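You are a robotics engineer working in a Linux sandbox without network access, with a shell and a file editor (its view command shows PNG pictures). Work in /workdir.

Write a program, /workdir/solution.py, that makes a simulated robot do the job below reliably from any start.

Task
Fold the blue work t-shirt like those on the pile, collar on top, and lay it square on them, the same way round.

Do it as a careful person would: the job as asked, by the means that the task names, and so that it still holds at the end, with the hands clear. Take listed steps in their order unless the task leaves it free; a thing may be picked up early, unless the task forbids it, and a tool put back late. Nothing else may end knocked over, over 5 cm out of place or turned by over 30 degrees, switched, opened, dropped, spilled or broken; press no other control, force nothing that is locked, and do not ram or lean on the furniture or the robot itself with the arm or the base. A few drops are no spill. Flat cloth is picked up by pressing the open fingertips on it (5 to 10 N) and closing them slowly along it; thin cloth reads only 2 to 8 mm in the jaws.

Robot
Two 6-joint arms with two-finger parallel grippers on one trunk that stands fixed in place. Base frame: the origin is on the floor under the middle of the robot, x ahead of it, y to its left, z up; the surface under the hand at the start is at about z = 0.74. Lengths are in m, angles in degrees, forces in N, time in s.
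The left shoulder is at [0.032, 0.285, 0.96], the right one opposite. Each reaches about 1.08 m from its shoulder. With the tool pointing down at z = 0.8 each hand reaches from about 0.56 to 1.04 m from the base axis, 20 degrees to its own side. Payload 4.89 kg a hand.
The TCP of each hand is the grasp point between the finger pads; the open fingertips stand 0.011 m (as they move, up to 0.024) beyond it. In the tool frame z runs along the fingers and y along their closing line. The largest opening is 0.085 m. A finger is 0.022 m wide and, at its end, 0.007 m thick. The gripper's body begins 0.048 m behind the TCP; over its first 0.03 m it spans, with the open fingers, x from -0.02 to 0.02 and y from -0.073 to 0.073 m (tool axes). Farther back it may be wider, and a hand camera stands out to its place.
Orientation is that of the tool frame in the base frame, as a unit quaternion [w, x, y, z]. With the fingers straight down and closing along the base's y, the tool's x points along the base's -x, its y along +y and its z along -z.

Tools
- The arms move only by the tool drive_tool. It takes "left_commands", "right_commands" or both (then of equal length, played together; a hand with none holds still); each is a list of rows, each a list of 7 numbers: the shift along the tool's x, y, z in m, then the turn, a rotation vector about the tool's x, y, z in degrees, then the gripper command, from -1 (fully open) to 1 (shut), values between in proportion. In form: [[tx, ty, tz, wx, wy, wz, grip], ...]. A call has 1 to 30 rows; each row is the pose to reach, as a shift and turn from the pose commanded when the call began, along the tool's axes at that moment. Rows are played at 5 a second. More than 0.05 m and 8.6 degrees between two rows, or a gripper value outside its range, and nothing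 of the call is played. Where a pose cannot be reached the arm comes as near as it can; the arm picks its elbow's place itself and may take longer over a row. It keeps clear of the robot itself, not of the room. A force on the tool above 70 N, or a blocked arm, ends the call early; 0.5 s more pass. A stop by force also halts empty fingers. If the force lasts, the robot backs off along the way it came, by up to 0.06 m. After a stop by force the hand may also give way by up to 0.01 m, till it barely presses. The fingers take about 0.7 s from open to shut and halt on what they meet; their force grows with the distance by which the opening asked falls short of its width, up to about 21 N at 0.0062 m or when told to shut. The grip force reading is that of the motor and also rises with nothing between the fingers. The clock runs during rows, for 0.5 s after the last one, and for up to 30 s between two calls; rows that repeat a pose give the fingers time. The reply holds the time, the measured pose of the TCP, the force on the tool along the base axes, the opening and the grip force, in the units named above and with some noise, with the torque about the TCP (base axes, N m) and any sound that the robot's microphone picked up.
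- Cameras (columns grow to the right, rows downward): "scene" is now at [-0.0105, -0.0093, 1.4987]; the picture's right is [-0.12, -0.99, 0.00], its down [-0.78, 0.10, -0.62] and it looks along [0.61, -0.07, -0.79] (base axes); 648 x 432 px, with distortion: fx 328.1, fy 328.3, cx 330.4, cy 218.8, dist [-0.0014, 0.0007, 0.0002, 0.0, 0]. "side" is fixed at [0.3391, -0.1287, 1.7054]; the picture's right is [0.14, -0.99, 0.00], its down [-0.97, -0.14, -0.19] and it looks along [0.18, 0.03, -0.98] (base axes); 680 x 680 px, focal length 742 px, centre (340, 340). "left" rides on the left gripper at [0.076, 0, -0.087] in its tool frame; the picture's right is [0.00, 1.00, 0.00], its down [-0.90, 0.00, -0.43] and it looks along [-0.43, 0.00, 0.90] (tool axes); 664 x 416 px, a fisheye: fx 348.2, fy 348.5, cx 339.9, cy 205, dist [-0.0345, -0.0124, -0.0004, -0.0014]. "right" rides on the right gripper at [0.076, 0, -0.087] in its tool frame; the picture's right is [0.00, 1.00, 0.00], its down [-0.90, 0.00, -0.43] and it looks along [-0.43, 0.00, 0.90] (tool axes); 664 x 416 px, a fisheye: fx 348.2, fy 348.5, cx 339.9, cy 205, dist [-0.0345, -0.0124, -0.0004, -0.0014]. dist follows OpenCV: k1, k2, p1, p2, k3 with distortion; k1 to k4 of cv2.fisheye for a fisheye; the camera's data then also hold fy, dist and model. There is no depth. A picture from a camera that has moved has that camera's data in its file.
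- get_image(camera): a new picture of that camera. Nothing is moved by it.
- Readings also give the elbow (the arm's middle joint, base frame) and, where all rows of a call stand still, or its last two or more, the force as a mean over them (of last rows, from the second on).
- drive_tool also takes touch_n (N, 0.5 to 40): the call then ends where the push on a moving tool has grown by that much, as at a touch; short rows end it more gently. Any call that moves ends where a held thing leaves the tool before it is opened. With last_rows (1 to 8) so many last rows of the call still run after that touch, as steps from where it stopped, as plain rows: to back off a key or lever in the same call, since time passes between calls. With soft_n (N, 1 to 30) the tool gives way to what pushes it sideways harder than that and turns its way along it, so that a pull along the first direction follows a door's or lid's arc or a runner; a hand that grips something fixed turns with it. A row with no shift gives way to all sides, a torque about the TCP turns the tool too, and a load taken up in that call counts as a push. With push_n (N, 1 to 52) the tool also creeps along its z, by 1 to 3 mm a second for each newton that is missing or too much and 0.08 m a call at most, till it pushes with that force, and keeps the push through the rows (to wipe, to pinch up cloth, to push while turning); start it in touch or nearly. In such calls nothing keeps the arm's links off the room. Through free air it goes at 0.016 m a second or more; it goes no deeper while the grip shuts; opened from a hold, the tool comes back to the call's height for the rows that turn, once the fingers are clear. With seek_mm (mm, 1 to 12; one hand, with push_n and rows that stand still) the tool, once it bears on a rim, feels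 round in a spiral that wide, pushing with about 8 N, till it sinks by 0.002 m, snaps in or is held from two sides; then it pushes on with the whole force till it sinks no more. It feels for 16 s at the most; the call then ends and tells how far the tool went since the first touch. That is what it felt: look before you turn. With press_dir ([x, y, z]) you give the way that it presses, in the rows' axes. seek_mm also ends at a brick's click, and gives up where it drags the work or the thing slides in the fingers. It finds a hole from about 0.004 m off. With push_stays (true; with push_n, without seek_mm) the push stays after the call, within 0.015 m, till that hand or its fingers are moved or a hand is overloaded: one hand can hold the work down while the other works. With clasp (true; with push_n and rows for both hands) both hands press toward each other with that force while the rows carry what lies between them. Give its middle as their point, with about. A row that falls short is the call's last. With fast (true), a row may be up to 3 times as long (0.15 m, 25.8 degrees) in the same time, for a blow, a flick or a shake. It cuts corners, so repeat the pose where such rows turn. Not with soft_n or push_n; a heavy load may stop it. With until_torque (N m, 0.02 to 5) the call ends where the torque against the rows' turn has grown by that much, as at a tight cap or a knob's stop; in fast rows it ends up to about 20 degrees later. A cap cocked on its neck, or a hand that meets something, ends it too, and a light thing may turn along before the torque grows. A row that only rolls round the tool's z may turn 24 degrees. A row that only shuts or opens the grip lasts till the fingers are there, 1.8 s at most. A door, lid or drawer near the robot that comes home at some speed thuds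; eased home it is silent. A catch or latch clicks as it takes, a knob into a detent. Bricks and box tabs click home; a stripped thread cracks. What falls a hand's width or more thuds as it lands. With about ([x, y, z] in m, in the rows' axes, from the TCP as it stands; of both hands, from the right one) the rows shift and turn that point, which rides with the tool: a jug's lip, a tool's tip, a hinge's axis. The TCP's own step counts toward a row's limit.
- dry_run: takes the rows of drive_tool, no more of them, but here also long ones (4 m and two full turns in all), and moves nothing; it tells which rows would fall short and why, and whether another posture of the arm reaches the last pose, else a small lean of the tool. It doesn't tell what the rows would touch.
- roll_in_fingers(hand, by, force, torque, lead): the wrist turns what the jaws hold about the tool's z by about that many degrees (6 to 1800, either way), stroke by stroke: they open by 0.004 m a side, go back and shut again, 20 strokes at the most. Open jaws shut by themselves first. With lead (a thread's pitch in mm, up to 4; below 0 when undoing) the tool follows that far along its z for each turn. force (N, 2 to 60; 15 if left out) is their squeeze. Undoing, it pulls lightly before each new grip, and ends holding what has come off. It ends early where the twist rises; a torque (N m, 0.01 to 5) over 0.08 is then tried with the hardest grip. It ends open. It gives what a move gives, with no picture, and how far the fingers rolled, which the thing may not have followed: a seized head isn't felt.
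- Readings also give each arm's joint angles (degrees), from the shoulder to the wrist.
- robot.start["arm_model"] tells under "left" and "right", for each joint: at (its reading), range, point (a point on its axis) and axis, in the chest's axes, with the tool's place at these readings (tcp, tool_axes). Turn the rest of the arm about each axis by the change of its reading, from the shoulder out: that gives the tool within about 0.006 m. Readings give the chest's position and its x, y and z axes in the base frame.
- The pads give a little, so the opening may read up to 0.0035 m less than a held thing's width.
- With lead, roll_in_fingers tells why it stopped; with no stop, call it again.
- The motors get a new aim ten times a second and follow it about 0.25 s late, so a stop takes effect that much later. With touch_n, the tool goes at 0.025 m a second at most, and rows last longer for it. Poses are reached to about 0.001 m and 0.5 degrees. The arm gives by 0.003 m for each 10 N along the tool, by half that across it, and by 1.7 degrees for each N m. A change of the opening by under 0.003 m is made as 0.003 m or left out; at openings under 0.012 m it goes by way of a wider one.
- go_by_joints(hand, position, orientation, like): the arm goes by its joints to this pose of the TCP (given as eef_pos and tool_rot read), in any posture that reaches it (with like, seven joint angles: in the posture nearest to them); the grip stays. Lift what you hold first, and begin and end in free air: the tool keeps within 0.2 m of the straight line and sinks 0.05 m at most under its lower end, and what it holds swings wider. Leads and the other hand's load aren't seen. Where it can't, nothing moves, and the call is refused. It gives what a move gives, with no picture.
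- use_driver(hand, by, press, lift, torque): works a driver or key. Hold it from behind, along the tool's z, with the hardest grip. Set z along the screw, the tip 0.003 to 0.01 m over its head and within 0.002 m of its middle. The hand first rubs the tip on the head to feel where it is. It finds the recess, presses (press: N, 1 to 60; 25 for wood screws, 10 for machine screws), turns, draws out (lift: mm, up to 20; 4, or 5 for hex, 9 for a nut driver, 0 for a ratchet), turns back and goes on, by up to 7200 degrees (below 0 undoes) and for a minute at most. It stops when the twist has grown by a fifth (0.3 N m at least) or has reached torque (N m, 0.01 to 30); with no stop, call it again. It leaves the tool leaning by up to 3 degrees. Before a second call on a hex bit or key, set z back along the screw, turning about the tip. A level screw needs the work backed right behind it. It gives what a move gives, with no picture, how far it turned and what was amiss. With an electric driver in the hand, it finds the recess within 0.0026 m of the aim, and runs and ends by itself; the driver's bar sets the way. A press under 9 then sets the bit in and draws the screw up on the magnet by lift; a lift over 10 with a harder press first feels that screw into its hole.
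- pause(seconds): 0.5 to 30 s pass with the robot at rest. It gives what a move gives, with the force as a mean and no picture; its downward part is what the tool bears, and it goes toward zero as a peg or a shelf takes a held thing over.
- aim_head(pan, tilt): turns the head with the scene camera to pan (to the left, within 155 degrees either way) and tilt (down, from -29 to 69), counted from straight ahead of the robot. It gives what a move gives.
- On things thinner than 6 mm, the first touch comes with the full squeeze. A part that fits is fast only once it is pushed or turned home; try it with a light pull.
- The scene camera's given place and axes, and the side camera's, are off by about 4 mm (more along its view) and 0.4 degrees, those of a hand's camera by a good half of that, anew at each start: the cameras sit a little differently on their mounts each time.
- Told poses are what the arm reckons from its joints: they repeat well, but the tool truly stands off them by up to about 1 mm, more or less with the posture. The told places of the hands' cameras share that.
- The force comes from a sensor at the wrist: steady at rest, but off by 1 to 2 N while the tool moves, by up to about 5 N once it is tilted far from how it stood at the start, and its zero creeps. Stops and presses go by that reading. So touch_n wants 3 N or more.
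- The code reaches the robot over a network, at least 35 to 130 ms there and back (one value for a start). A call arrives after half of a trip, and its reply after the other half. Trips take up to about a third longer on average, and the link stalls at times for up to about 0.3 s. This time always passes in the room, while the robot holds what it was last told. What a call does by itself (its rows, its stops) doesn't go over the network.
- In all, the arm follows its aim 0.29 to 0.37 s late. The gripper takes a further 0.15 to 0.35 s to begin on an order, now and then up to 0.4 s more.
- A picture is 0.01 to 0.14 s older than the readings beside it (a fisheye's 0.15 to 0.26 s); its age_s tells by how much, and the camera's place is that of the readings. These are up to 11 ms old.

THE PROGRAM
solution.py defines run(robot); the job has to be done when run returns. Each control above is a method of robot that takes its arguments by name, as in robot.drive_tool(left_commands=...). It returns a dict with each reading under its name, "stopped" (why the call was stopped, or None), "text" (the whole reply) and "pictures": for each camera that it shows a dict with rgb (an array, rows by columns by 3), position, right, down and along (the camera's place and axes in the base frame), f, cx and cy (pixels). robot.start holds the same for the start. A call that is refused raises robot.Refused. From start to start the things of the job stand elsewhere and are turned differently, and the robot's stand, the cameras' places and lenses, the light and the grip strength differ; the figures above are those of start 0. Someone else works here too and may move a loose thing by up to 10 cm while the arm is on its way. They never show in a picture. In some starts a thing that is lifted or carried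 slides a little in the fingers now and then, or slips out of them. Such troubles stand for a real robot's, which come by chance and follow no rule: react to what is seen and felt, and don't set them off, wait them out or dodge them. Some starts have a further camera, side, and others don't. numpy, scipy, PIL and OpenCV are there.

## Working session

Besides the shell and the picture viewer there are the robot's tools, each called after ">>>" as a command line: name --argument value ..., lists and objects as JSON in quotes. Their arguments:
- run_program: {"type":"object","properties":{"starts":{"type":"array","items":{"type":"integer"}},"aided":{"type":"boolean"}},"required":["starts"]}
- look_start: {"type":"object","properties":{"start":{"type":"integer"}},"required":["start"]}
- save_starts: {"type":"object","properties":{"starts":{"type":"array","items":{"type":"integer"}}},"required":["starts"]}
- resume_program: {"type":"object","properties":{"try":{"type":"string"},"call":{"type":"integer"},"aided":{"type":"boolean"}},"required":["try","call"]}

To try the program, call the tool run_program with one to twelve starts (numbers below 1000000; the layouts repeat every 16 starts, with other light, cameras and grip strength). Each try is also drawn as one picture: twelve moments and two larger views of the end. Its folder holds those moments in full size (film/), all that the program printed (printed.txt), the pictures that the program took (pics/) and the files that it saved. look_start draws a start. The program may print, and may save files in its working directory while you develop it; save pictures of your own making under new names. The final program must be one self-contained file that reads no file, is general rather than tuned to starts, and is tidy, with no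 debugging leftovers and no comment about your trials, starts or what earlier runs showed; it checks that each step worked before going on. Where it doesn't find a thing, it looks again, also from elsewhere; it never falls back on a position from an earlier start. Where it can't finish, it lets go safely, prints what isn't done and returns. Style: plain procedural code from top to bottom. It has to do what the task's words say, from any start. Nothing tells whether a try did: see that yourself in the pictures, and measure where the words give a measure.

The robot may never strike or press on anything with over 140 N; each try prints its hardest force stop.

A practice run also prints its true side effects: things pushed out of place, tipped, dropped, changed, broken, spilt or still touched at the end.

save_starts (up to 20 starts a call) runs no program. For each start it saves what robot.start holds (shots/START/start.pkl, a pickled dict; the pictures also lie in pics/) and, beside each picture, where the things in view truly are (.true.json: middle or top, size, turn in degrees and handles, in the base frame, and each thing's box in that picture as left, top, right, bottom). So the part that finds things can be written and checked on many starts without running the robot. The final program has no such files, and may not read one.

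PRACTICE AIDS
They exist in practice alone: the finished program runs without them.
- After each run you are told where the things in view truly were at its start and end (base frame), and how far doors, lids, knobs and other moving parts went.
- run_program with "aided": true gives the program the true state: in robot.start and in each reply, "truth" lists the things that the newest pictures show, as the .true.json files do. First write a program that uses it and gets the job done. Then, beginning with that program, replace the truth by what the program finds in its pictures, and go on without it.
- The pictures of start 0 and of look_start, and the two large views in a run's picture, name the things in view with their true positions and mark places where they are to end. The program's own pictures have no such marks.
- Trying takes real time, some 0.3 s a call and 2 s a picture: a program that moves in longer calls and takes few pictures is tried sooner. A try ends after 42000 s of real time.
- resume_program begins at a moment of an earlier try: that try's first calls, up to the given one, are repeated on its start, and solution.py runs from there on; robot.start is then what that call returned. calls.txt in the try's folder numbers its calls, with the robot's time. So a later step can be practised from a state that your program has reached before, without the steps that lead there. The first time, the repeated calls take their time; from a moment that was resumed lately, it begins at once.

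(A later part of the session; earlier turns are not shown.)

View /workdir/v/m0.png

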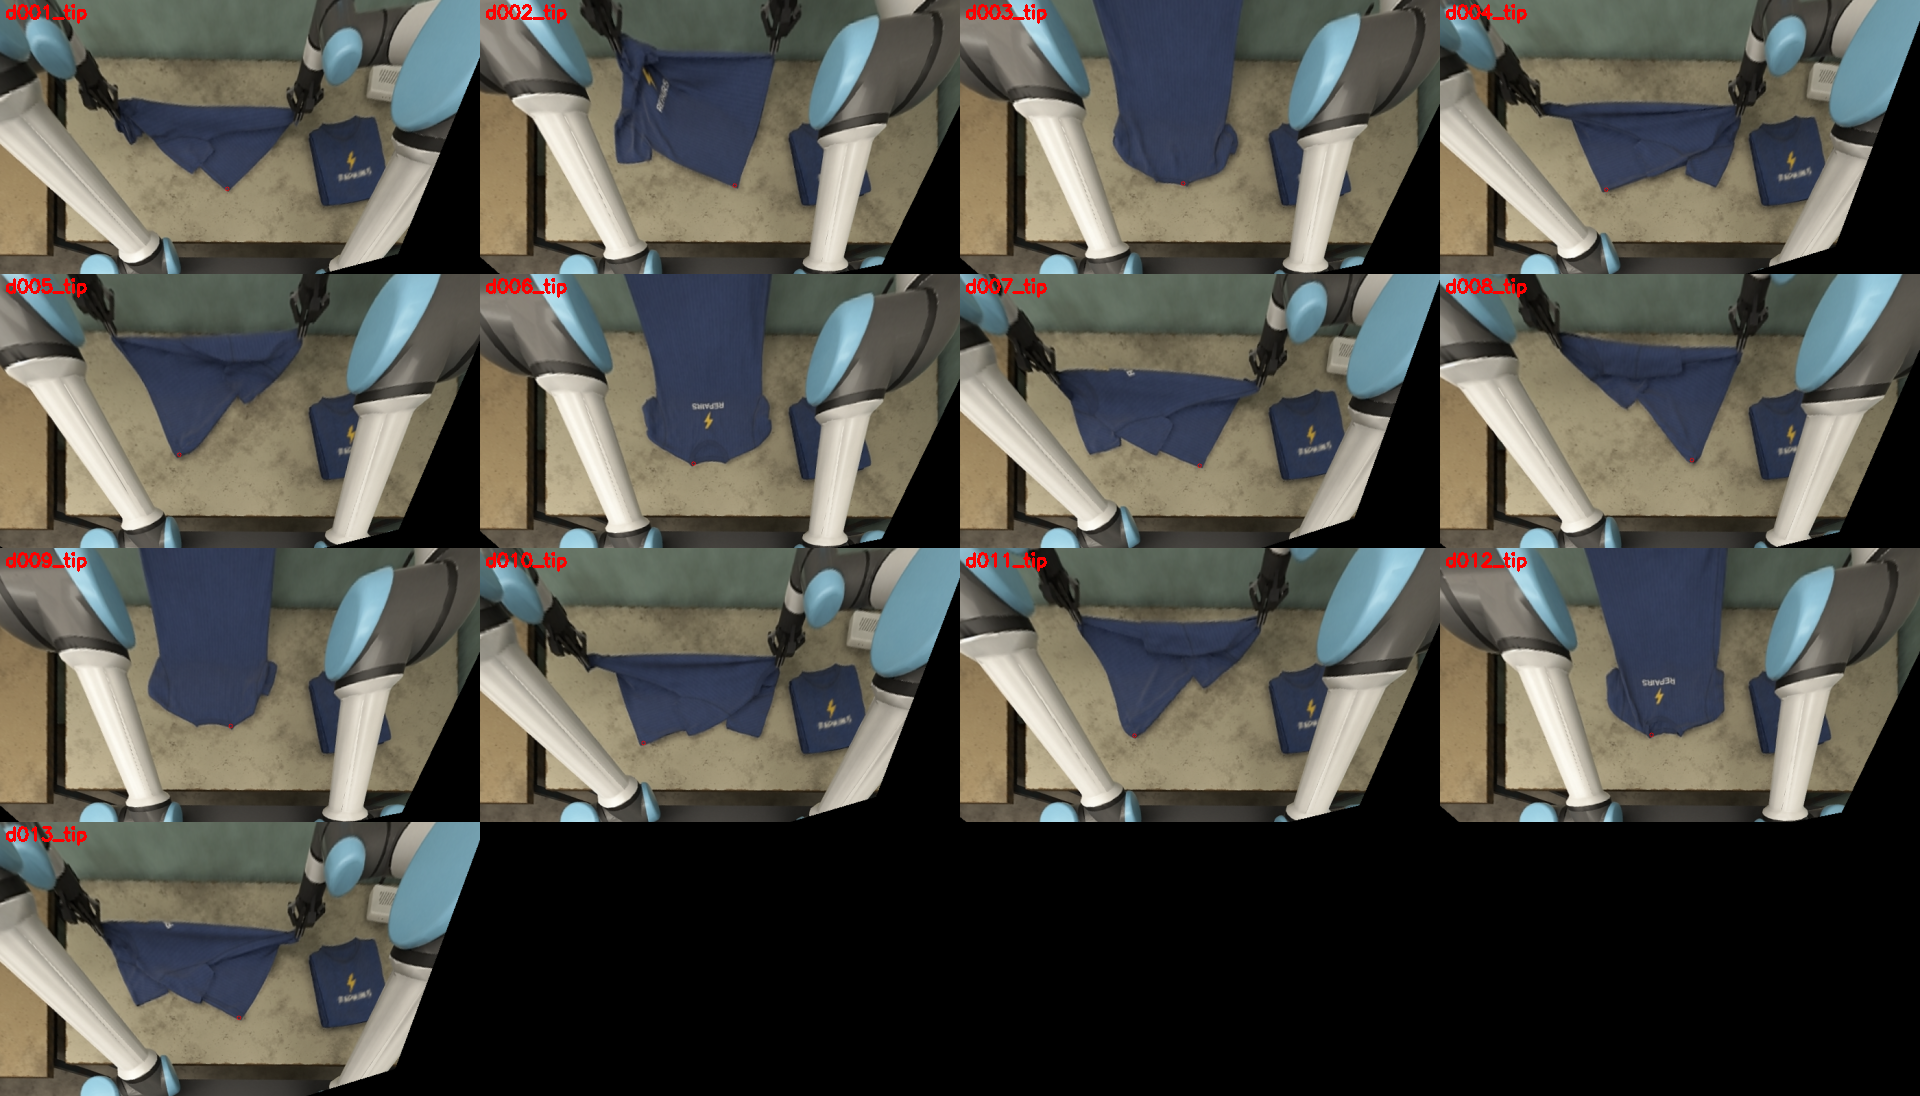

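```bash
cd /workdir && cp -r dev old/dev025 && diff old/dev024/fold.py dev/fold.py | grep '^<' | cut -c3- | sed -n '30,200p'; diff old/dev024/exp.py dev/exp.py; for f in core shape survey grip spread; do diff old/dev024/$f.py dev/$f.py; done; cat ed.py; cat sim/r5.py
```

```text
    """Poses that let the hanging packet down over the near edge of the pile and lay it on."""
    path = [(-0.02, hang + 0.03), (-0.02, hang - 0.02), (0.4 * hang, 0.75 * hang), (0.75 * hang, 0.4 * hang), (hang - 0.03, 0.05), (hang, S["last up"])]
    return [hanging_at(placed([0, along - hang + S["jaws"]], pile), PILE_TOP + up, pile[2], span + S["pull"], turns, PILE_TOP) for along, up in path]
            if end and end["left"][1][2, 2] < -np.cos(np.radians(S["lean"])) and route(start, draping(trial + [0, 0, 3 * (shift > 0)], 0.225, turns, 0.275)):
def lay_on_pile(angle, hang):
    """Lift the packet, whose fold lies at this bearing from the hands, and let it down on the pile with its other face up."""
    way = heading(angle)
    turns = {h: turned(UP, -angle) @ turns[h] for h in HANDS}
    ways = draping(S["pile"], span, turns, hang)
    rise = [hanging_at(start + way * d * hang, TABLE + up, angle, span + S["pull"], turns) for d, up in ((0.0, 0.03), (0.25, 0.65 * hang), (0.6, hang + 0.07))]
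    start = start + way * 0.6 * hang
    carry(rise + [hanging_at(start + (goal - start) * s, TABLE + hang + 0.07, angle + turn * s, span + S["pull"], turns) for s in np.arange(1, 7) / 7] + ways[:1], 0.04, 3)
    carry(ways[1:], 0.025)
    set_free(heading(S["pile"][2]), 0.035, S["last sweep"], S["last sink"], PILE_TOP)
4c4
<     S.update(lays=0, until=330, first="right", taut=4.0, drag=0.14, drop=0.1, width=0.276, length=0.37, pull=0.008, lean=45, deep=0.066, over=0.008, jaws=0.095, press=3.0, neck=0.025)  #dbg
---
>     S.update(lays=0, until=330, first="right", taut=4.0, drag=0.14, drop=0.1, width=0.276, length=0.37, pull=0.008, lean=45, deep=0.066, over=0.008, jaws=-0.15, short=0.07, press=3.0, neck=0.025)  #dbg
6,7c6,7
<               "hem side": 0.028, "hem width": 0.03, "hem inset": 0.018, "hem tip": 20, "hem sweep": 0.04,  #dbg
<               "last width": 0.084, "last side": 0.116, "last raised": 0.003, "last tip": 10, "last up": 0.016, "last sweep": 0.065, "last sink": 0.008, "last short": 0.004,  #dbg
---
>               "hem side": 0.028, "fold side": 0.028, "fold width": 0.05, "fold inset": 0.012, "hem width": 0.042, "hem inset": 0.021, "hem tip": 20, "hem sweep": 0.04,  #dbg
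>               "last width": 0.084, "last side": 0.116, "last raised": 0.003, "last tip": 10, "last up": 0.022, "last sweep": 0.045, "last sink": 0.0, "last short": 0.004,  #dbg
28c28,29
<     lay_on_pile(strip[2], fold_hem(strip, length, sides))
---
>     take_fold(fold_hem(strip, length, sides))
>     lay_on_pile(strip[2])
30c31
<     draw_collar()
---
>     goes_well(find_collar)
import re
def sub(path, old, new, count=1):
    s=open(path).read(); assert old in s, (path, old[:60]); open(path,'w').write(s.replace(old,new,count))
def swap(path, name, new):
    s=open(path).read(); m=re.search(r'^def %s\(.*?(?=^(?:def |# -----|VARIANT)|\Z)'%name, s, re.S|re.M); assert m, name
    open(path,'w').write(s[:m.start()]+(new.strip('\n')+'\n\n\n' if new else '')+s[m.end():])
from bot import *
import traceback
def one(seed):
    G,b,S=prepare(seed,**{**params(14),"mu_self":0.5}); t0=time.time(); G['print']=lambda *a,**k:k and print(*a,**k)
    def spread():
        G['withdraw'](G['HANDS']); top=max(S['room']+0.675,min(0.3,S['bench']['left']-0.08)); S['until']=0
        S.update({'strip tol':1,'jut tol':1})
        if len(sys.argv)>1 and '=' in sys.argv[1]: S.update(eval(sys.argv[1].replace('=',':')))
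        c=b.c; a,d=c.U[:,0].copy(),c.U[:,1]; z=np.full(len(a),T+0.0013); h=0.14; a=-a
        m=a>h; z[m]+=0.003; a[m]=2*h-a[m]
        x=max(G['lay_start']()+0.14,S['bench']['front']+0.03)+0.372; c.X[:,0]=x+a; c.X[:,1]=top-d; c.X[:,2]=z; c.V[:]=0; c.still=0; b.idle(1); S['shirt']=np.array([x,top-0.3])
        r=G['inspect_side'](np.array([x,top,-90.]))
        return r[0],r[1],r[2],G['edge_line'](r[3],np.array([0,-1.]))
    G['spread_out']=spread
    fc=G['find_collar']; k=[0]
    def collar():
        try: fc()
        except G['Trouble']: pass
        k[0]+=1; return np.array([0,0.15 if k[0]==1 else 0.17])
    G['find_collar']=collar
    for n in ('inspect_strip','lay_on_pile',): hook(G,n,before=lambda *a,n=n:b.snap(n,size=0.75,px=200))
    try: G['run'](b)
    except Exception: b.warn.insert(0,traceback.format_exc()[-400:])
    tr=[l[:170].strip() for l in open('log.txt') if l.startswith(('TROUBLE','pile goal','hem pull','strip [','sweep 0.0','no grasp','travel'))]
    b.snap('end',b.pile[:2],0.75,200); b.film+=b.film[-1:]*3; return b.film[:3],f'{seed} t={b.t:.0f} real={time.time()-t0:.0f} {score(b)} home {(b.pile-b.home).round(3)} {b.warn[:2]} {tr}'
batch(one,[int(a) for a in sys.argv[1:] if '=' not in a],-9)
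```

```bash
cd /workdir && ls && ls dev old && wc -l dev/*.py && cat build.py ed.py
```

```text
allmock.sh
build.py
cal.py
cam.py
crop.py
dev
ed.py
geo.py
geo2.py
geo3.py
geo4.py
geo5.py
holds.py
laid.py
laid2.py
laid3.py
mock.py
mont.py
old
pics
real.py
runs
shots
sim
solution.py
start0
t1.py
t10.py
t11.py
t12.py
t13.py
t14.py
t15.py
t16.py
t17.py
t18.py
t19.py
t2.py
t20.py
t21.py
t22.py
t23.py
t24.py
t3.py
t4.py
t5.py
t6.py
t7.py
t8.py
t9.py
tops.py
v
dev:
core.py
e1.py
e2.py
e3.py
e4.py
e5.py
e6.py
e7.py
e8.py
e9.py
exp.py
fold.py
grip.py
lib.py
res.py
shape.py
spread.py
survey.py

old:
core.py
dev014
dev015
dev019
dev020
dev021
dev022
dev024
dev025
fold.py
fold_P.py
grip.py
shape.py
solution_014.py
solution_015.py
spread.py
spread_013.py
survey.py
   458 dev/core.py
     9 dev/e1.py
    17 dev/e2.py
    19 dev/e3.py
    32 dev/e4.py
    33 dev/e5.py
    68 dev/e6.py
   204 dev/e7.py
    45 dev/e8.py
    37 dev/e9.py
    97 dev/exp.py
   324 dev/fold.py
   162 dev/grip.py
   357 dev/lib.py
     7 dev/res.py
   102 dev/shape.py
   277 dev/spread.py
    74 dev/survey.py
  2322 total
import sys,ast,builtins,symtable
src=''.join(open('dev/'+f+'.py').read() for f in sys.argv[1:])
open('solution.py','w').write(src)
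top=symtable.symtable(src,'solution.py','exec')
known={s.get_name() for s in top.get_symbols() if s.is_assigned() or s.is_imported() or s.is_namespace()}|set(dir(builtins))
used=set()
def walk(t):
    for s in t.get_symbols():
        if s.is_global() and s.is_referenced():
            used.add(s.get_name())
            if s.get_name() not in known: print('UNDEFINED',s.get_name(),'in',t.get_name())
    for c in t.get_children(): walk(c)
walk(top)
print('unused:',sorted(n for n in known-set(dir(builtins))-used-{'run'}))
import re
def sub(path, old, new, count=1):
    s=open(path).read(); assert old in s, (path, old[:60]); open(path,'w').write(s.replace(old,new,count))
def swap(path, name, new):
    s=open(path).read(); m=re.search(r'^def %s\(.*?(?=^(?:def |# -----|VARIANT)|\Z)'%name, s, re.S|re.M); assert m, name
    open(path,'w').write(s[:m.start()]+(new.strip('\n')+'\n\n\n' if new else '')+s[m.end():])
```

```bash
cd /workdir && cp old/dev024/{fold,exp}.py dev/ && cat dev/core.py
```

```text
import time, pickle  #dbg
from itertools import islice, product

import numpy as np
import cv2
from scipy import ndimage
from scipy.spatial.transform import Rotation

HANDS = ("left", "right")
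OTHER = {"left": "right", "right": "left"}
OUT = {"left": 1.0, "right": -1.0}
UP = np.array([0.0, 0.0, 1.0])
TABLE = 0.74
UPPER, FORE, OFFSET, WRIST, TOOL = 0.425, 0.392, 0.127, 0.1, 0.242
FOOT = {"left": np.array([0.06, 0.42, 0.96]), "right": np.array([0.06, -0.42, 0.96])}
CELL = 0.003
GRID = np.stack(np.meshgrid(np.arange(0.1, 1.6, CELL), np.arange(-1.4, 1.3, CELL), indexing="ij"), -1)
TIME_LIMIT = 2000
S = {}


class Trouble(Exception):
    pass


def note(*a):  #dbg
    with open("log.txt", "a") as f:  #dbg
        print(*[np.round(x, 3).tolist() if isinstance(x, (np.ndarray, float)) else x for x in a], file=f)  #dbg


def save(name, im):  #dbg
    S["n"] = S.get("n", 0) + 1  #dbg
    cv2.imwrite(f"d{S['n']:03d}_{name}.png", im)  #dbg


# ---------------------------------------------------------------- geometry

def unit(v):
    v = np.asarray(v, float)
    return v / (np.linalg.norm(v) + 1e-12)


def heading(deg):
    return np.array([np.cos(np.radians(deg)), np.sin(np.radians(deg))])


def bearing(v):
    return float(np.degrees(np.arctan2(v[1], v[0])))


def wrap(deg, period=360.0):
    return (deg + period / 2) % period - period / 2


def leftward(v):
    return np.array([-v[1], v[0]])


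def at(xy, z):
    return np.array([xy[0], xy[1], z])


def turned(axis, deg):
    return Rotation.from_rotvec(unit(axis) * np.radians(deg)).as_matrix()


def down(yaw=0.0, tilt=0.0):
    """Tool pointing down, jaws closing across the heading yaw, fingers tilted toward that heading."""
    return turned(UP, yaw) @ turned([0, -1, 0], tilt) @ np.diag([-1.0, 1.0, -1.0])


def posture(hand, p, R):
    """Joint places of an arm for a tool pose; span is the distance from shoulder to wrist."""
    wrist = np.asarray(p) - TOOL * R[:, 2]
    d = wrist - FOOT[hand]
    pan = np.arctan2(d[1], d[0]) + OUT[hand] * np.arcsin(OFFSET / max(np.hypot(d[0], d[1]), OFFSET))
    ahead = np.array([np.cos(pan), np.sin(pan), 0.0])
    across = np.cross(UP, ahead)
    link = unit(np.cross(R[:, 2], across))
    cuff = wrist - WRIST * link
    r, h = (cuff - FOOT[hand]) @ ahead, cuff[2] - FOOT[hand][2]
    span = np.hypot(r, h)
    rise = np.arctan2(h, r) + np.arccos(np.clip((UPPER ** 2 + span ** 2 - FORE ** 2) / (2 * UPPER * span), -1, 1))
    roll = np.degrees(np.arctan2(-R[:, 0] @ np.cross(link, R[:, 2]), -R[:, 0] @ link))
    return {"span": span, "roll": roll, "wrist": wrist, "cuff": cuff, "inward": -OUT[hand] * across,
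            "elbow": FOOT[hand] + UPPER * (np.cos(rise) * ahead + np.sin(rise) * UP)}


def reaches(hand, p, R, floor=TABLE, most=0.803):
    a = posture(hand, p, R)
    if not (0.175 <= a["span"] <= most and abs(a["roll"]) < 168):
        return False
    bench = S["bench"]
    for end, radius in [(end, r) for *ends, r in limbs(hand, p, R, 0.045)[4:10] for end in ends]:
        if (end[2] - radius < floor + 0.006 or end[0] + radius > bench.get("back", 9) - 0.02
                or end[1] - radius < bench.get("right", -9) or np.hypot(end[0], end[1]) - radius < 0.08):
            return False
    return True


def leaned(hand, p, R, limit=90, floor=TABLE, wish=0):
    """R leaned away from the arm's foot just as far as it takes to reach p; None where p is out of reach."""
    axis = np.cross(at(np.asarray(p) - FOOT[hand], 0), UP)
    for angle in sorted(range(-30, limit + 1, 2), key=lambda a: abs(a - wish)):
        if reaches(hand, p, turned(axis, angle) @ R, floor):
            return turned(axis, angle) @ R
    return None


def fingertip(width):
    """How far the fingertips stand beyond the TCP at this opening."""
    return np.sqrt(0.0572 ** 2 - (width / 2 - 0.0049) ** 2) - 0.0326


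def limbs(hand, p, R, width):
    """The arm as capsules (end, end, radius), the four of the fingers first."""
    a = posture(hand, p, R)
    side, foot, elbow, cuff = a["inward"], FOOT[hand], a["elbow"], a["cuff"]
    half, z = width / 2, R[:, 2]
    parts = []
    for y in (R[:, 1], -R[:, 1]):
        parts += [(p + y * (half + 0.004) + z * (fingertip(width) - 0.006), p + y * (half + 0.008) - z * 0.02, 0.015),
                  (p + y * (half + 0.015) - z * 0.03, p + y * (half / 2 + 0.03) - z * 0.08, 0.024)]
    return parts + [(p - z * 0.07, p - z * 0.1, 0.035), (p - z * 0.095, p - z * 0.095 + R[:, 0] * 0.08, 0.026),
                    (a["wrist"] - z * 0.02, p - z * 0.09, 0.052), (cuff, a["wrist"], 0.06),
                    (cuff - side * OFFSET, cuff + side * 0.02, 0.058), (elbow, cuff - side * OFFSET, 0.058),
                    (elbow + side * 0.16, elbow, 0.075), (foot + side * 0.138, elbow + side * 0.131, 0.066),
                    (foot, foot + side * 0.17, 0.075), (foot - UP * 0.15, foot, 0.08)]


def beads(parts):
    """Capsules as rows of spheres: x, y, z, radius."""
    return np.array([[*(a + (b - a) * s), r] for a, b, r in parts
                     for s in np.linspace(0, 1, int(np.linalg.norm(b - a) / (0.6 * r)) + 2)])


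def gap(a, b):
    return float((np.linalg.norm(a[:, None, :3] - b[None, :, :3], axis=-1) - a[:, None, 3] - b[None, :, 3]).min())


def best_pair(options, width, before):
    """Of each hand's options (cost, place, turn) the cheapest two that keep the arms apart, also at the poses before them, or None."""
    arms = {}
    for pair in sorted(product(*(range(len(options[h])) for h in HANDS)), key=lambda ks: sum(options[h][k][0] for h, k in zip(HANDS, ks))):
        for h, k in zip(HANDS, pair):
            if (h, k) not in arms:
                arms[h, k] = [beads(limbs(h, *one, width)) for one in (options[h][k][1:], before(h, *options[h][k][1:]))]
        if all(gap(*both) > 0.02 for both in zip(*(arms[key] for key in zip(HANDS, pair)))):
            return {h: options[h][k][1:] for h, k in zip(HANDS, pair)}
    return None


# ---------------------------------------------------------------- motion

def pose(hand):
    w, x, y, z = S["now"][hand + "_tool_rot"]
    return np.array(S["now"][hand + "_eef_pos"], float), Rotation.from_quat([x, y, z, w]).as_matrix()


def yaw_of(R):
    return bearing(R[:, 1]) - 90


def fingertips(hand):
    p, R = pose(hand)
    return p + R[:, 2] * fingertip(0.0)


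def opening(hand):
    return S["now"][hand + "_grip_width"]


def holds(hand):
    return S["jaw"][hand] == 0 and opening(hand) > 0.0012


def both_hold():
    return all(holds(h) for h in HANDS)


def take(reply):
    if "left_eef_pos" in reply:
        S["now"] = reply
    return reply


def play(paths, **options):
    """Play rows of (position, rotation, opening) for one or both hands; returns why it stopped, if it did."""
    count = len(next(iter(paths.values())))
    for first in range(0, count, 30):
        commands = {}
        for hand, path in paths.items():
            p0, R0 = pose(hand)
            commands[hand + "_commands"], last = [], np.zeros(3)
            for p, R, S["jaw"][hand] in path[first:first + 30]:
                spin = Rotation.from_matrix(R0.T @ R).as_rotvec(degrees=True)
                last = spin - 360 * unit(spin) * (np.linalg.norm(spin - last) > 180)
                commands[hand + "_commands"].append([float(v) for v in (*R0.T @ (p - p0), *last, np.clip(1 - 2 * S["jaw"][hand] / 0.085, -1, 1))])
        t0 = time.time()  #dbg
        r = take(S["robot"].drive_tool(**commands, **options))
        extra = [l for l in r["text"].split("\n") if l and not l.startswith(("left_", "right_", "time_s", "chest", "head", "left joints", "right joints", "truth"))]  #dbg
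        if extra: note("   >>", " / ".join(extra)[:300])  #dbg
        note(f"t={r['time_s']:.1f} n={min(30, count - first)} real={time.time() - t0:.0f}", *[f"| {h[0]} {np.round(r[h+'_eef_pos'],3)} F{r[h+'_wrist_force']} w={r[h+'_grip_width']}" for h in HANDS])  #dbg
        if r["stopped"]:
            return r["stopped"]
        if any(np.linalg.norm(pose(h)[0] - paths[h][first:first + 30][-1][0]) > 0.015 for h in paths):
            return "fell short"
    return None


def rows(ways, step):
    """Rows from the present poses through waypoints (position, rotation[, opening]), the hands in step."""
    last = {h: pose(h) for h in ways}
    width = dict(S["jaw"])
    paths = {h: [] for h in ways}
    for k in range(len(next(iter(ways.values())))):
        legs, count = {}, 1
        for h, way in ways.items():
            (p0, R0), (p, R) = last[h], way[k][:2]
            width[h] = way[k][2] if len(way[k]) > 2 else width[h]
            spin = Rotation.from_matrix(R0.T @ R).as_rotvec()
            rolls = [posture(h, p0 + (p - p0) * s, R0 @ Rotation.from_rotvec(spin * s).as_matrix())["roll"] for s in (0, 0.5, 1)]
            if abs(rolls[1] - (rolls[0] + rolls[2]) / 2) > 130:
                spin -= 2 * np.pi * unit(spin)
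            count = max(count, int(np.ceil(max(np.linalg.norm(p - p0) / step, np.degrees(np.linalg.norm(spin)) / max(7.8, 170 * step)))))
            legs[h], last[h] = (p0, R0, p, spin), (p, R)
        for h, (p0, R0, p, spin) in legs.items():
            paths[h] += [(p0 + (p - p0) * s, R0 @ Rotation.from_rotvec(spin * s).as_matrix(), width[h])
                         for s in np.arange(1, count + 1) / count]
    return paths


def move(ways, step=0.045, rest=0, **options):
    """Go through the waypoints in rows of this length and wait there for some rows; returns why it stopped, if it did."""
    paths = {h: path + path[-1:] * rest for h, path in rows(ways, step).items()}
    why = play(paths, **options, **({"fast": True} if step > 0.046 else {}))
    if why in ("fell short",) or (why and "left the tool" in why):
        why = play(rows({h: way[-1:] for h, way in ways.items()}, min(step, 0.045)), **options)
    return why


def room_along(ways):
    """The least room between the arms on the way through waypoints for both hands."""
    paths = rows(ways, 0.05)
    return min(gap(*(beads(limbs(h, *row)) for h, row in zip(HANDS, both))) for both in zip(*(paths[h] for h in HANDS)))


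def park(hand):
    """A pose beside the work from which the arm hides little of the bench."""
    return (*spot(hand, [0.42, 0.62 if hand == "left" else -0.4, 1.05]), 0.045)


def travel(goals, clear=0.12, rest=1):
    """Raise open hands clear of the cloth and bring them to their goals (place, turn, opening) so that the arms keep apart."""
    options = {}
    for h in HANDS:
        p, R = pose(h)
        high = p + R[:, 2] * max(TABLE + clear - p[2], 0) / min(R[2, 2], -0.5)
        risen = (high, next(turn for turn in (leaned(h, high, R), R) if turn is not None))
        if h in goals:
            options[h] = [[risen, via, goals[h]] for via in (goals[h], risen, park(h))]
        else:
            options[h] = [[(p, R)] * 3] + [[risen, park(h), park(h)]] * (not holds(h))
    best, most = None, -np.inf
    for ks in sorted(product(*(range(len(options[h])) for h in HANDS)), key=sum):
        ways = {h: options[h][k][:3 if any(ks) else 2] for h, k in zip(HANDS, ks)}
        room = room_along(ways)
        if room > most + 0.002:
            best, most = {h: ways[h] for h, k in zip(HANDS, ks) if k or h in goals}, room
        if most > 0.015:
            break
    if most <= 0.015 or any(ks): note("travel", ks, most)  #dbg
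    return move(best, step=0.08, rest=rest)


def spot(hand, p, yaw=0.0, wish=0):
    """A pose at p with the tool as upright as the arm's reach allows, drawn in where p is too far."""
    p = np.asarray(p, float)
    for _ in range(60):
        R = leaned(hand, p, down(yaw), wish=wish)
        if R is not None:
            return p, R
        p = p + 0.01 * unit(FOOT[hand] + [0.45, 0, 0] - p)
    raise Trouble("a place is out of reach")


def carrying(tips, turns, toward, wish=0, floor=TABLE, last=None):
    """Poses that bring both shut hands' fingertips to these points, coming from the last ones, or None.

    The tools keep these turns but for a lean toward a direction, as near the wish as reach and room allow."""
    def halfway(h, p, R):
        return ((p + last[h][0]) / 2, Rotation.from_matrix([R, last[h][1]]).mean().as_matrix()) if last else (p, R)

    def gets_there(h, p, R):
        if R[2, 2] > -0.3 or not reaches(h, p, R, floor):
            return False
        way = [posture(h, *one) for one in (last[h] if last else (p, R), halfway(h, p, R), (p, R))]
        return way[1]["span"] < 0.81 and np.ptp([a["roll"] for a in way]) < 150

    toward, options = at(toward, 0), {}
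    for h in HANDS:
        if np.linalg.norm(tips[h] - FOOT[h]) > 1.14:
            return None
        leans = [(abs(tip - wish) + abs(bank), turned(np.cross(UP, toward), tip) @ turned(toward, bank) @ turns[h])
                 for tip, bank in product(range(-60, 61, 10), repeat=2)]
        leans = [(cost + (0.5 * np.degrees(np.arccos(min(R[:, 2] @ last[h][1][:, 2], 1))) if last else 0), tips[h] - R[:, 2] * fingertip(0.0), R) for cost, R in leans]
        options[h] = list(islice((o for o in sorted(leans, key=lambda o: o[0]) if gets_there(h, *o[1:])), 40))
    return best_pair(options, 0.03, halfway)


def route(start, stations):
    """The poses of both hands at these stations, each given as for carrying, coming from the start's; None if there is no way."""
    poses = [start]
    for station in stations:
        poses.append(carrying(*station, last=poses[-1]))
        if poses[-1] is None:
            return None
    return {h: [both[h] for both in poses[1:]] for h in HANDS}


def carry(stations, step=0.045, rest=0):
    """Take both hands through these stations; they have to get there and still hold the cloth."""
    ways = route({h: pose(h) for h in HANDS}, stations)
    if ways is None:
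        raise Trouble("a place is out of reach")
    if move(ways, step, rest) or not both_hold():
        raise Trouble("the cloth was lost on the way")


def set_jaws(hands, width):
    return play({h: [(*pose(h), width)] for h in hands})


# ---------------------------------------------------------------- pictures

def project(pic, points):
    d = (points - np.asarray(pic["position"])).astype(np.float32)
    x, y, z = (d @ np.asarray(pic[k], np.float32) for k in ("right", "down", "along"))
    k = pic.get("dist")
    if pic.get("model") == "fisheye":
        r = np.hypot(x, y) + 1e-9
        t = np.arctan2(r, z)
        s = t * np.polyval([k[3], k[2], k[1], k[0], 1], t * t) / r
        u, v, ok = x * s, y * s, t < 0.98
    else:
        u, v = x / np.maximum(z, 0.02), y / np.maximum(z, 0.02)
        r2 = u * u + v * v
        ok = (z > 0.02) & (r2 < 4)
        if k is not None:
            s = np.polyval([k[4], k[1], k[0], 1], r2)
            u, v = u * s + 2 * k[2] * u * v + k[3] * (r2 + 2 * u * u), v * s + k[2] * (r2 + 2 * v * v) + 2 * k[3] * u * v
    u, v = u * pic["f"] + pic["cx"], v * pic.get("fy", pic["f"]) + pic["cy"]
    height, width = pic["rgb"].shape[:2]
    return u, v, ok & (u >= 1) & (v >= 1) & (u <= width - 2) & (v <= height - 2)


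def rays(pic, u, v):
    x, y = (u - pic["cx"]) / pic["f"], (v - pic["cy"]) / pic.get("fy", pic["f"])
    z = np.ones_like(x)
    if pic.get("model") == "fisheye":
        k, t = pic["dist"], np.linspace(0, 1.4, 200)
        r = np.hypot(x, y) + 1e-9
        t = np.interp(r, t * np.polyval([k[3], k[2], k[1], k[0], 1], t * t), t)
        x, y, z = x / r * np.sin(t), y / r * np.sin(t), np.cos(t)
    d = np.stack([x, y, z], -1) @ np.array([pic["right"], pic["down"], pic["along"]])
    return d / np.linalg.norm(d, axis=-1, keepdims=True)


def behind_arms(pic, camera):
    """The pixels that show the robot's own arms."""
    height, width = pic["rgb"].shape[:2]
    d = rays(pic, *np.meshgrid(np.arange(1.5, width, 4), np.arange(1.5, height, 4))).astype(np.float32)
    hit = np.zeros(d.shape[:2], bool)
    for hand in HANDS:
        parts = limbs(hand, *pose(hand), opening(hand))
        for bead in beads(parts[:5] if hand == camera else parts):
            c = (bead[:3] - pic["position"]).astype(np.float32)
            hit |= d @ c > np.sqrt(max(c @ c - bead[3] ** 2, 0))
    return cv2.resize(hit.astype(np.uint8), (width, height), interpolation=cv2.INTER_NEAREST) > 0


def picture(camera, reply=None):
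    """A picture with its blue cloth, the yellow and white of the print on it, and the arms marked."""
    reply = reply or take(S["robot"].get_image(camera=camera))
    for t in reply.get("truth", []):  #dbg
        if t["name"].startswith("blue"): S["truth"] = t; note("   truth", camera, t.get("own_corners"), t.get("neck"), t.get("lies_open"), t.get("top_z"))  #dbg
    S["piletruth"] = [(t["centre"], t["yaw"] + 90) for t in reply.get("truth", []) if t["name"].startswith("folded")]  #dbg
    pic = dict(reply["pictures"][camera])
    tone = np.log(cv2.GaussianBlur(pic["rgb"].astype(np.float32), (0, 0), 0.9) + 4)
    blue, green = tone[..., 2] - tone[..., 1], tone[..., 1] - tone[..., 0]
    cloth = ((blue - 0.6 * green > 0.08) & (blue > 0.11)).astype(np.uint8)
    pic["arms"] = behind_arms(pic, camera).astype(np.uint8)
    pic["cloth"] = ndimage.binary_fill_holes(cv2.morphologyEx(cloth, cv2.MORPH_OPEN, np.ones((3, 3), np.uint8))).astype(np.uint8)
    if camera != "side": S["pk"] = S.get("pk", 0) + 1; pickle.dump({"now": {k: v for k, v in S["now"].items() if k not in ("pictures", "truth", "text")}, "camera": camera, "pile": S["pile"], "bench": S["bench"], "truth": S.get("truth"), "pos": pic["position"], "piletruth": S.get("piletruth"), "pic": {**reply["pictures"][camera], "rgb": cv2.imencode(".png", pic["rgb"])[1]}}, open(f"p{S['pk']:03d}_{camera}.pkl", "wb")); note("   pic", S["pk"], camera)  #dbg
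    pic["tone"] = np.stack([tone[..., 1], green, blue], -1)
    return pic


def head_picture(point):
    d = np.asarray(point, float) - S["eye"]
    tilt = np.clip(np.degrees(np.arctan2(-d[2], np.hypot(d[0], d[1]))), -25, 68)
    if np.hypot(bearing(d) - S["gaze"][0], tilt - S["gaze"][1]) > 4:
        S["gaze"] = (bearing(d), float(tilt))
        take(S["robot"].aim_head(pan=S["gaze"][0], tilt=S["gaze"][1]))
    return picture("scene")


def level(xy, z):
    return np.concatenate([xy, np.full(xy.shape[:-1] + (1,), z)], -1)


def lookup(pic, points):
    """For a sheet of points in the room: where the picture shows cloth, where it shows anything, and the tones."""
    u, v, ok = project(pic, points)
    u, v = u.astype(np.float32), v.astype(np.float32)
    seen = ok & (cv2.remap(pic["arms"] * 255, u, v, cv2.INTER_LINEAR) == 0)
    cloth = seen & (cv2.remap(pic["cloth"] * 255, u, v, cv2.INTER_LINEAR) > 127)
    return cloth, seen, cv2.remap(pic["tone"], u, v, cv2.INTER_LINEAR)


def blobs(mask, least):
    """The filled patches of a mask with at least so many cells, largest first."""
    labels, count = ndimage.label(ndimage.binary_fill_holes(mask))
    sizes = np.bincount(labels.ravel(), minlength=count + 1)
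    return [labels == k for k in np.argsort(-sizes) if k and sizes[k] >= least]


def grown(mask, cells):
    return cv2.dilate(mask.astype(np.uint8), cv2.getStructuringElement(cv2.MORPH_ELLIPSE, (2 * cells + 1,) * 2)) > 0


def cell_of(xy):
    return tuple(np.clip(np.round((np.asarray(xy)[:2] - GRID[0, 0]) / CELL).astype(int), 0, np.array(GRID.shape[:2]) - 1))


def time_left():
    return S["now"]["time_s"] < S["until"]


def begin(robot):
    S.clear()
    S.update(robot=robot, now=robot.start, gaze=(999.0, 999.0), bench={}, pile=None, home=None, stacked=False, tried=[])
    S["jaw"] = {h: opening(h) if opening(h) > 0.015 else 0.0 for h in HANDS}
    S["eye"] = np.array([-0.03, 0.0, 1.48])


def topview(name, pic, marks=(), lines=(), z=TABLE + 0.004, other=None):  #dbg
    im, best = np.zeros(GRID.shape[:2] + (3,), "u1"), np.full(GRID.shape[:2], 99.0)  #dbg
    for q in [pic] + [other] * (other is not None):  #dbg
        u, v, ok = project(q, level(GRID, z))  #dbg
        u[~ok] = -9  #dbg
        cost = np.linalg.norm(level(GRID, z) - q["position"], axis=-1) + 100 * ~ok + 5 * cv2.remap(q["arms"], u.astype("f4"), v.astype("f4"), cv2.INTER_NEAREST)  #dbg
        im[cost < best] = cv2.remap(q["rgb"][..., ::-1].copy(), u.astype("f4"), v.astype("f4"), cv2.INTER_LINEAR)[cost < best]  #dbg
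        best = np.minimum(best, cost)  #dbg
    for m in marks: cv2.circle(im, tuple(int(x) for x in cell_of(m)[::-1]), 3, (0, 0, 255), 1)  #dbg
    for l in lines: cv2.polylines(im, [np.array([cell_of(m)[::-1] for m in l], np.int32)], True, (0, 255, 255), 1)  #dbg
    save(name, im[:400, 130:830][::-1, ::-1])  #dbg
```

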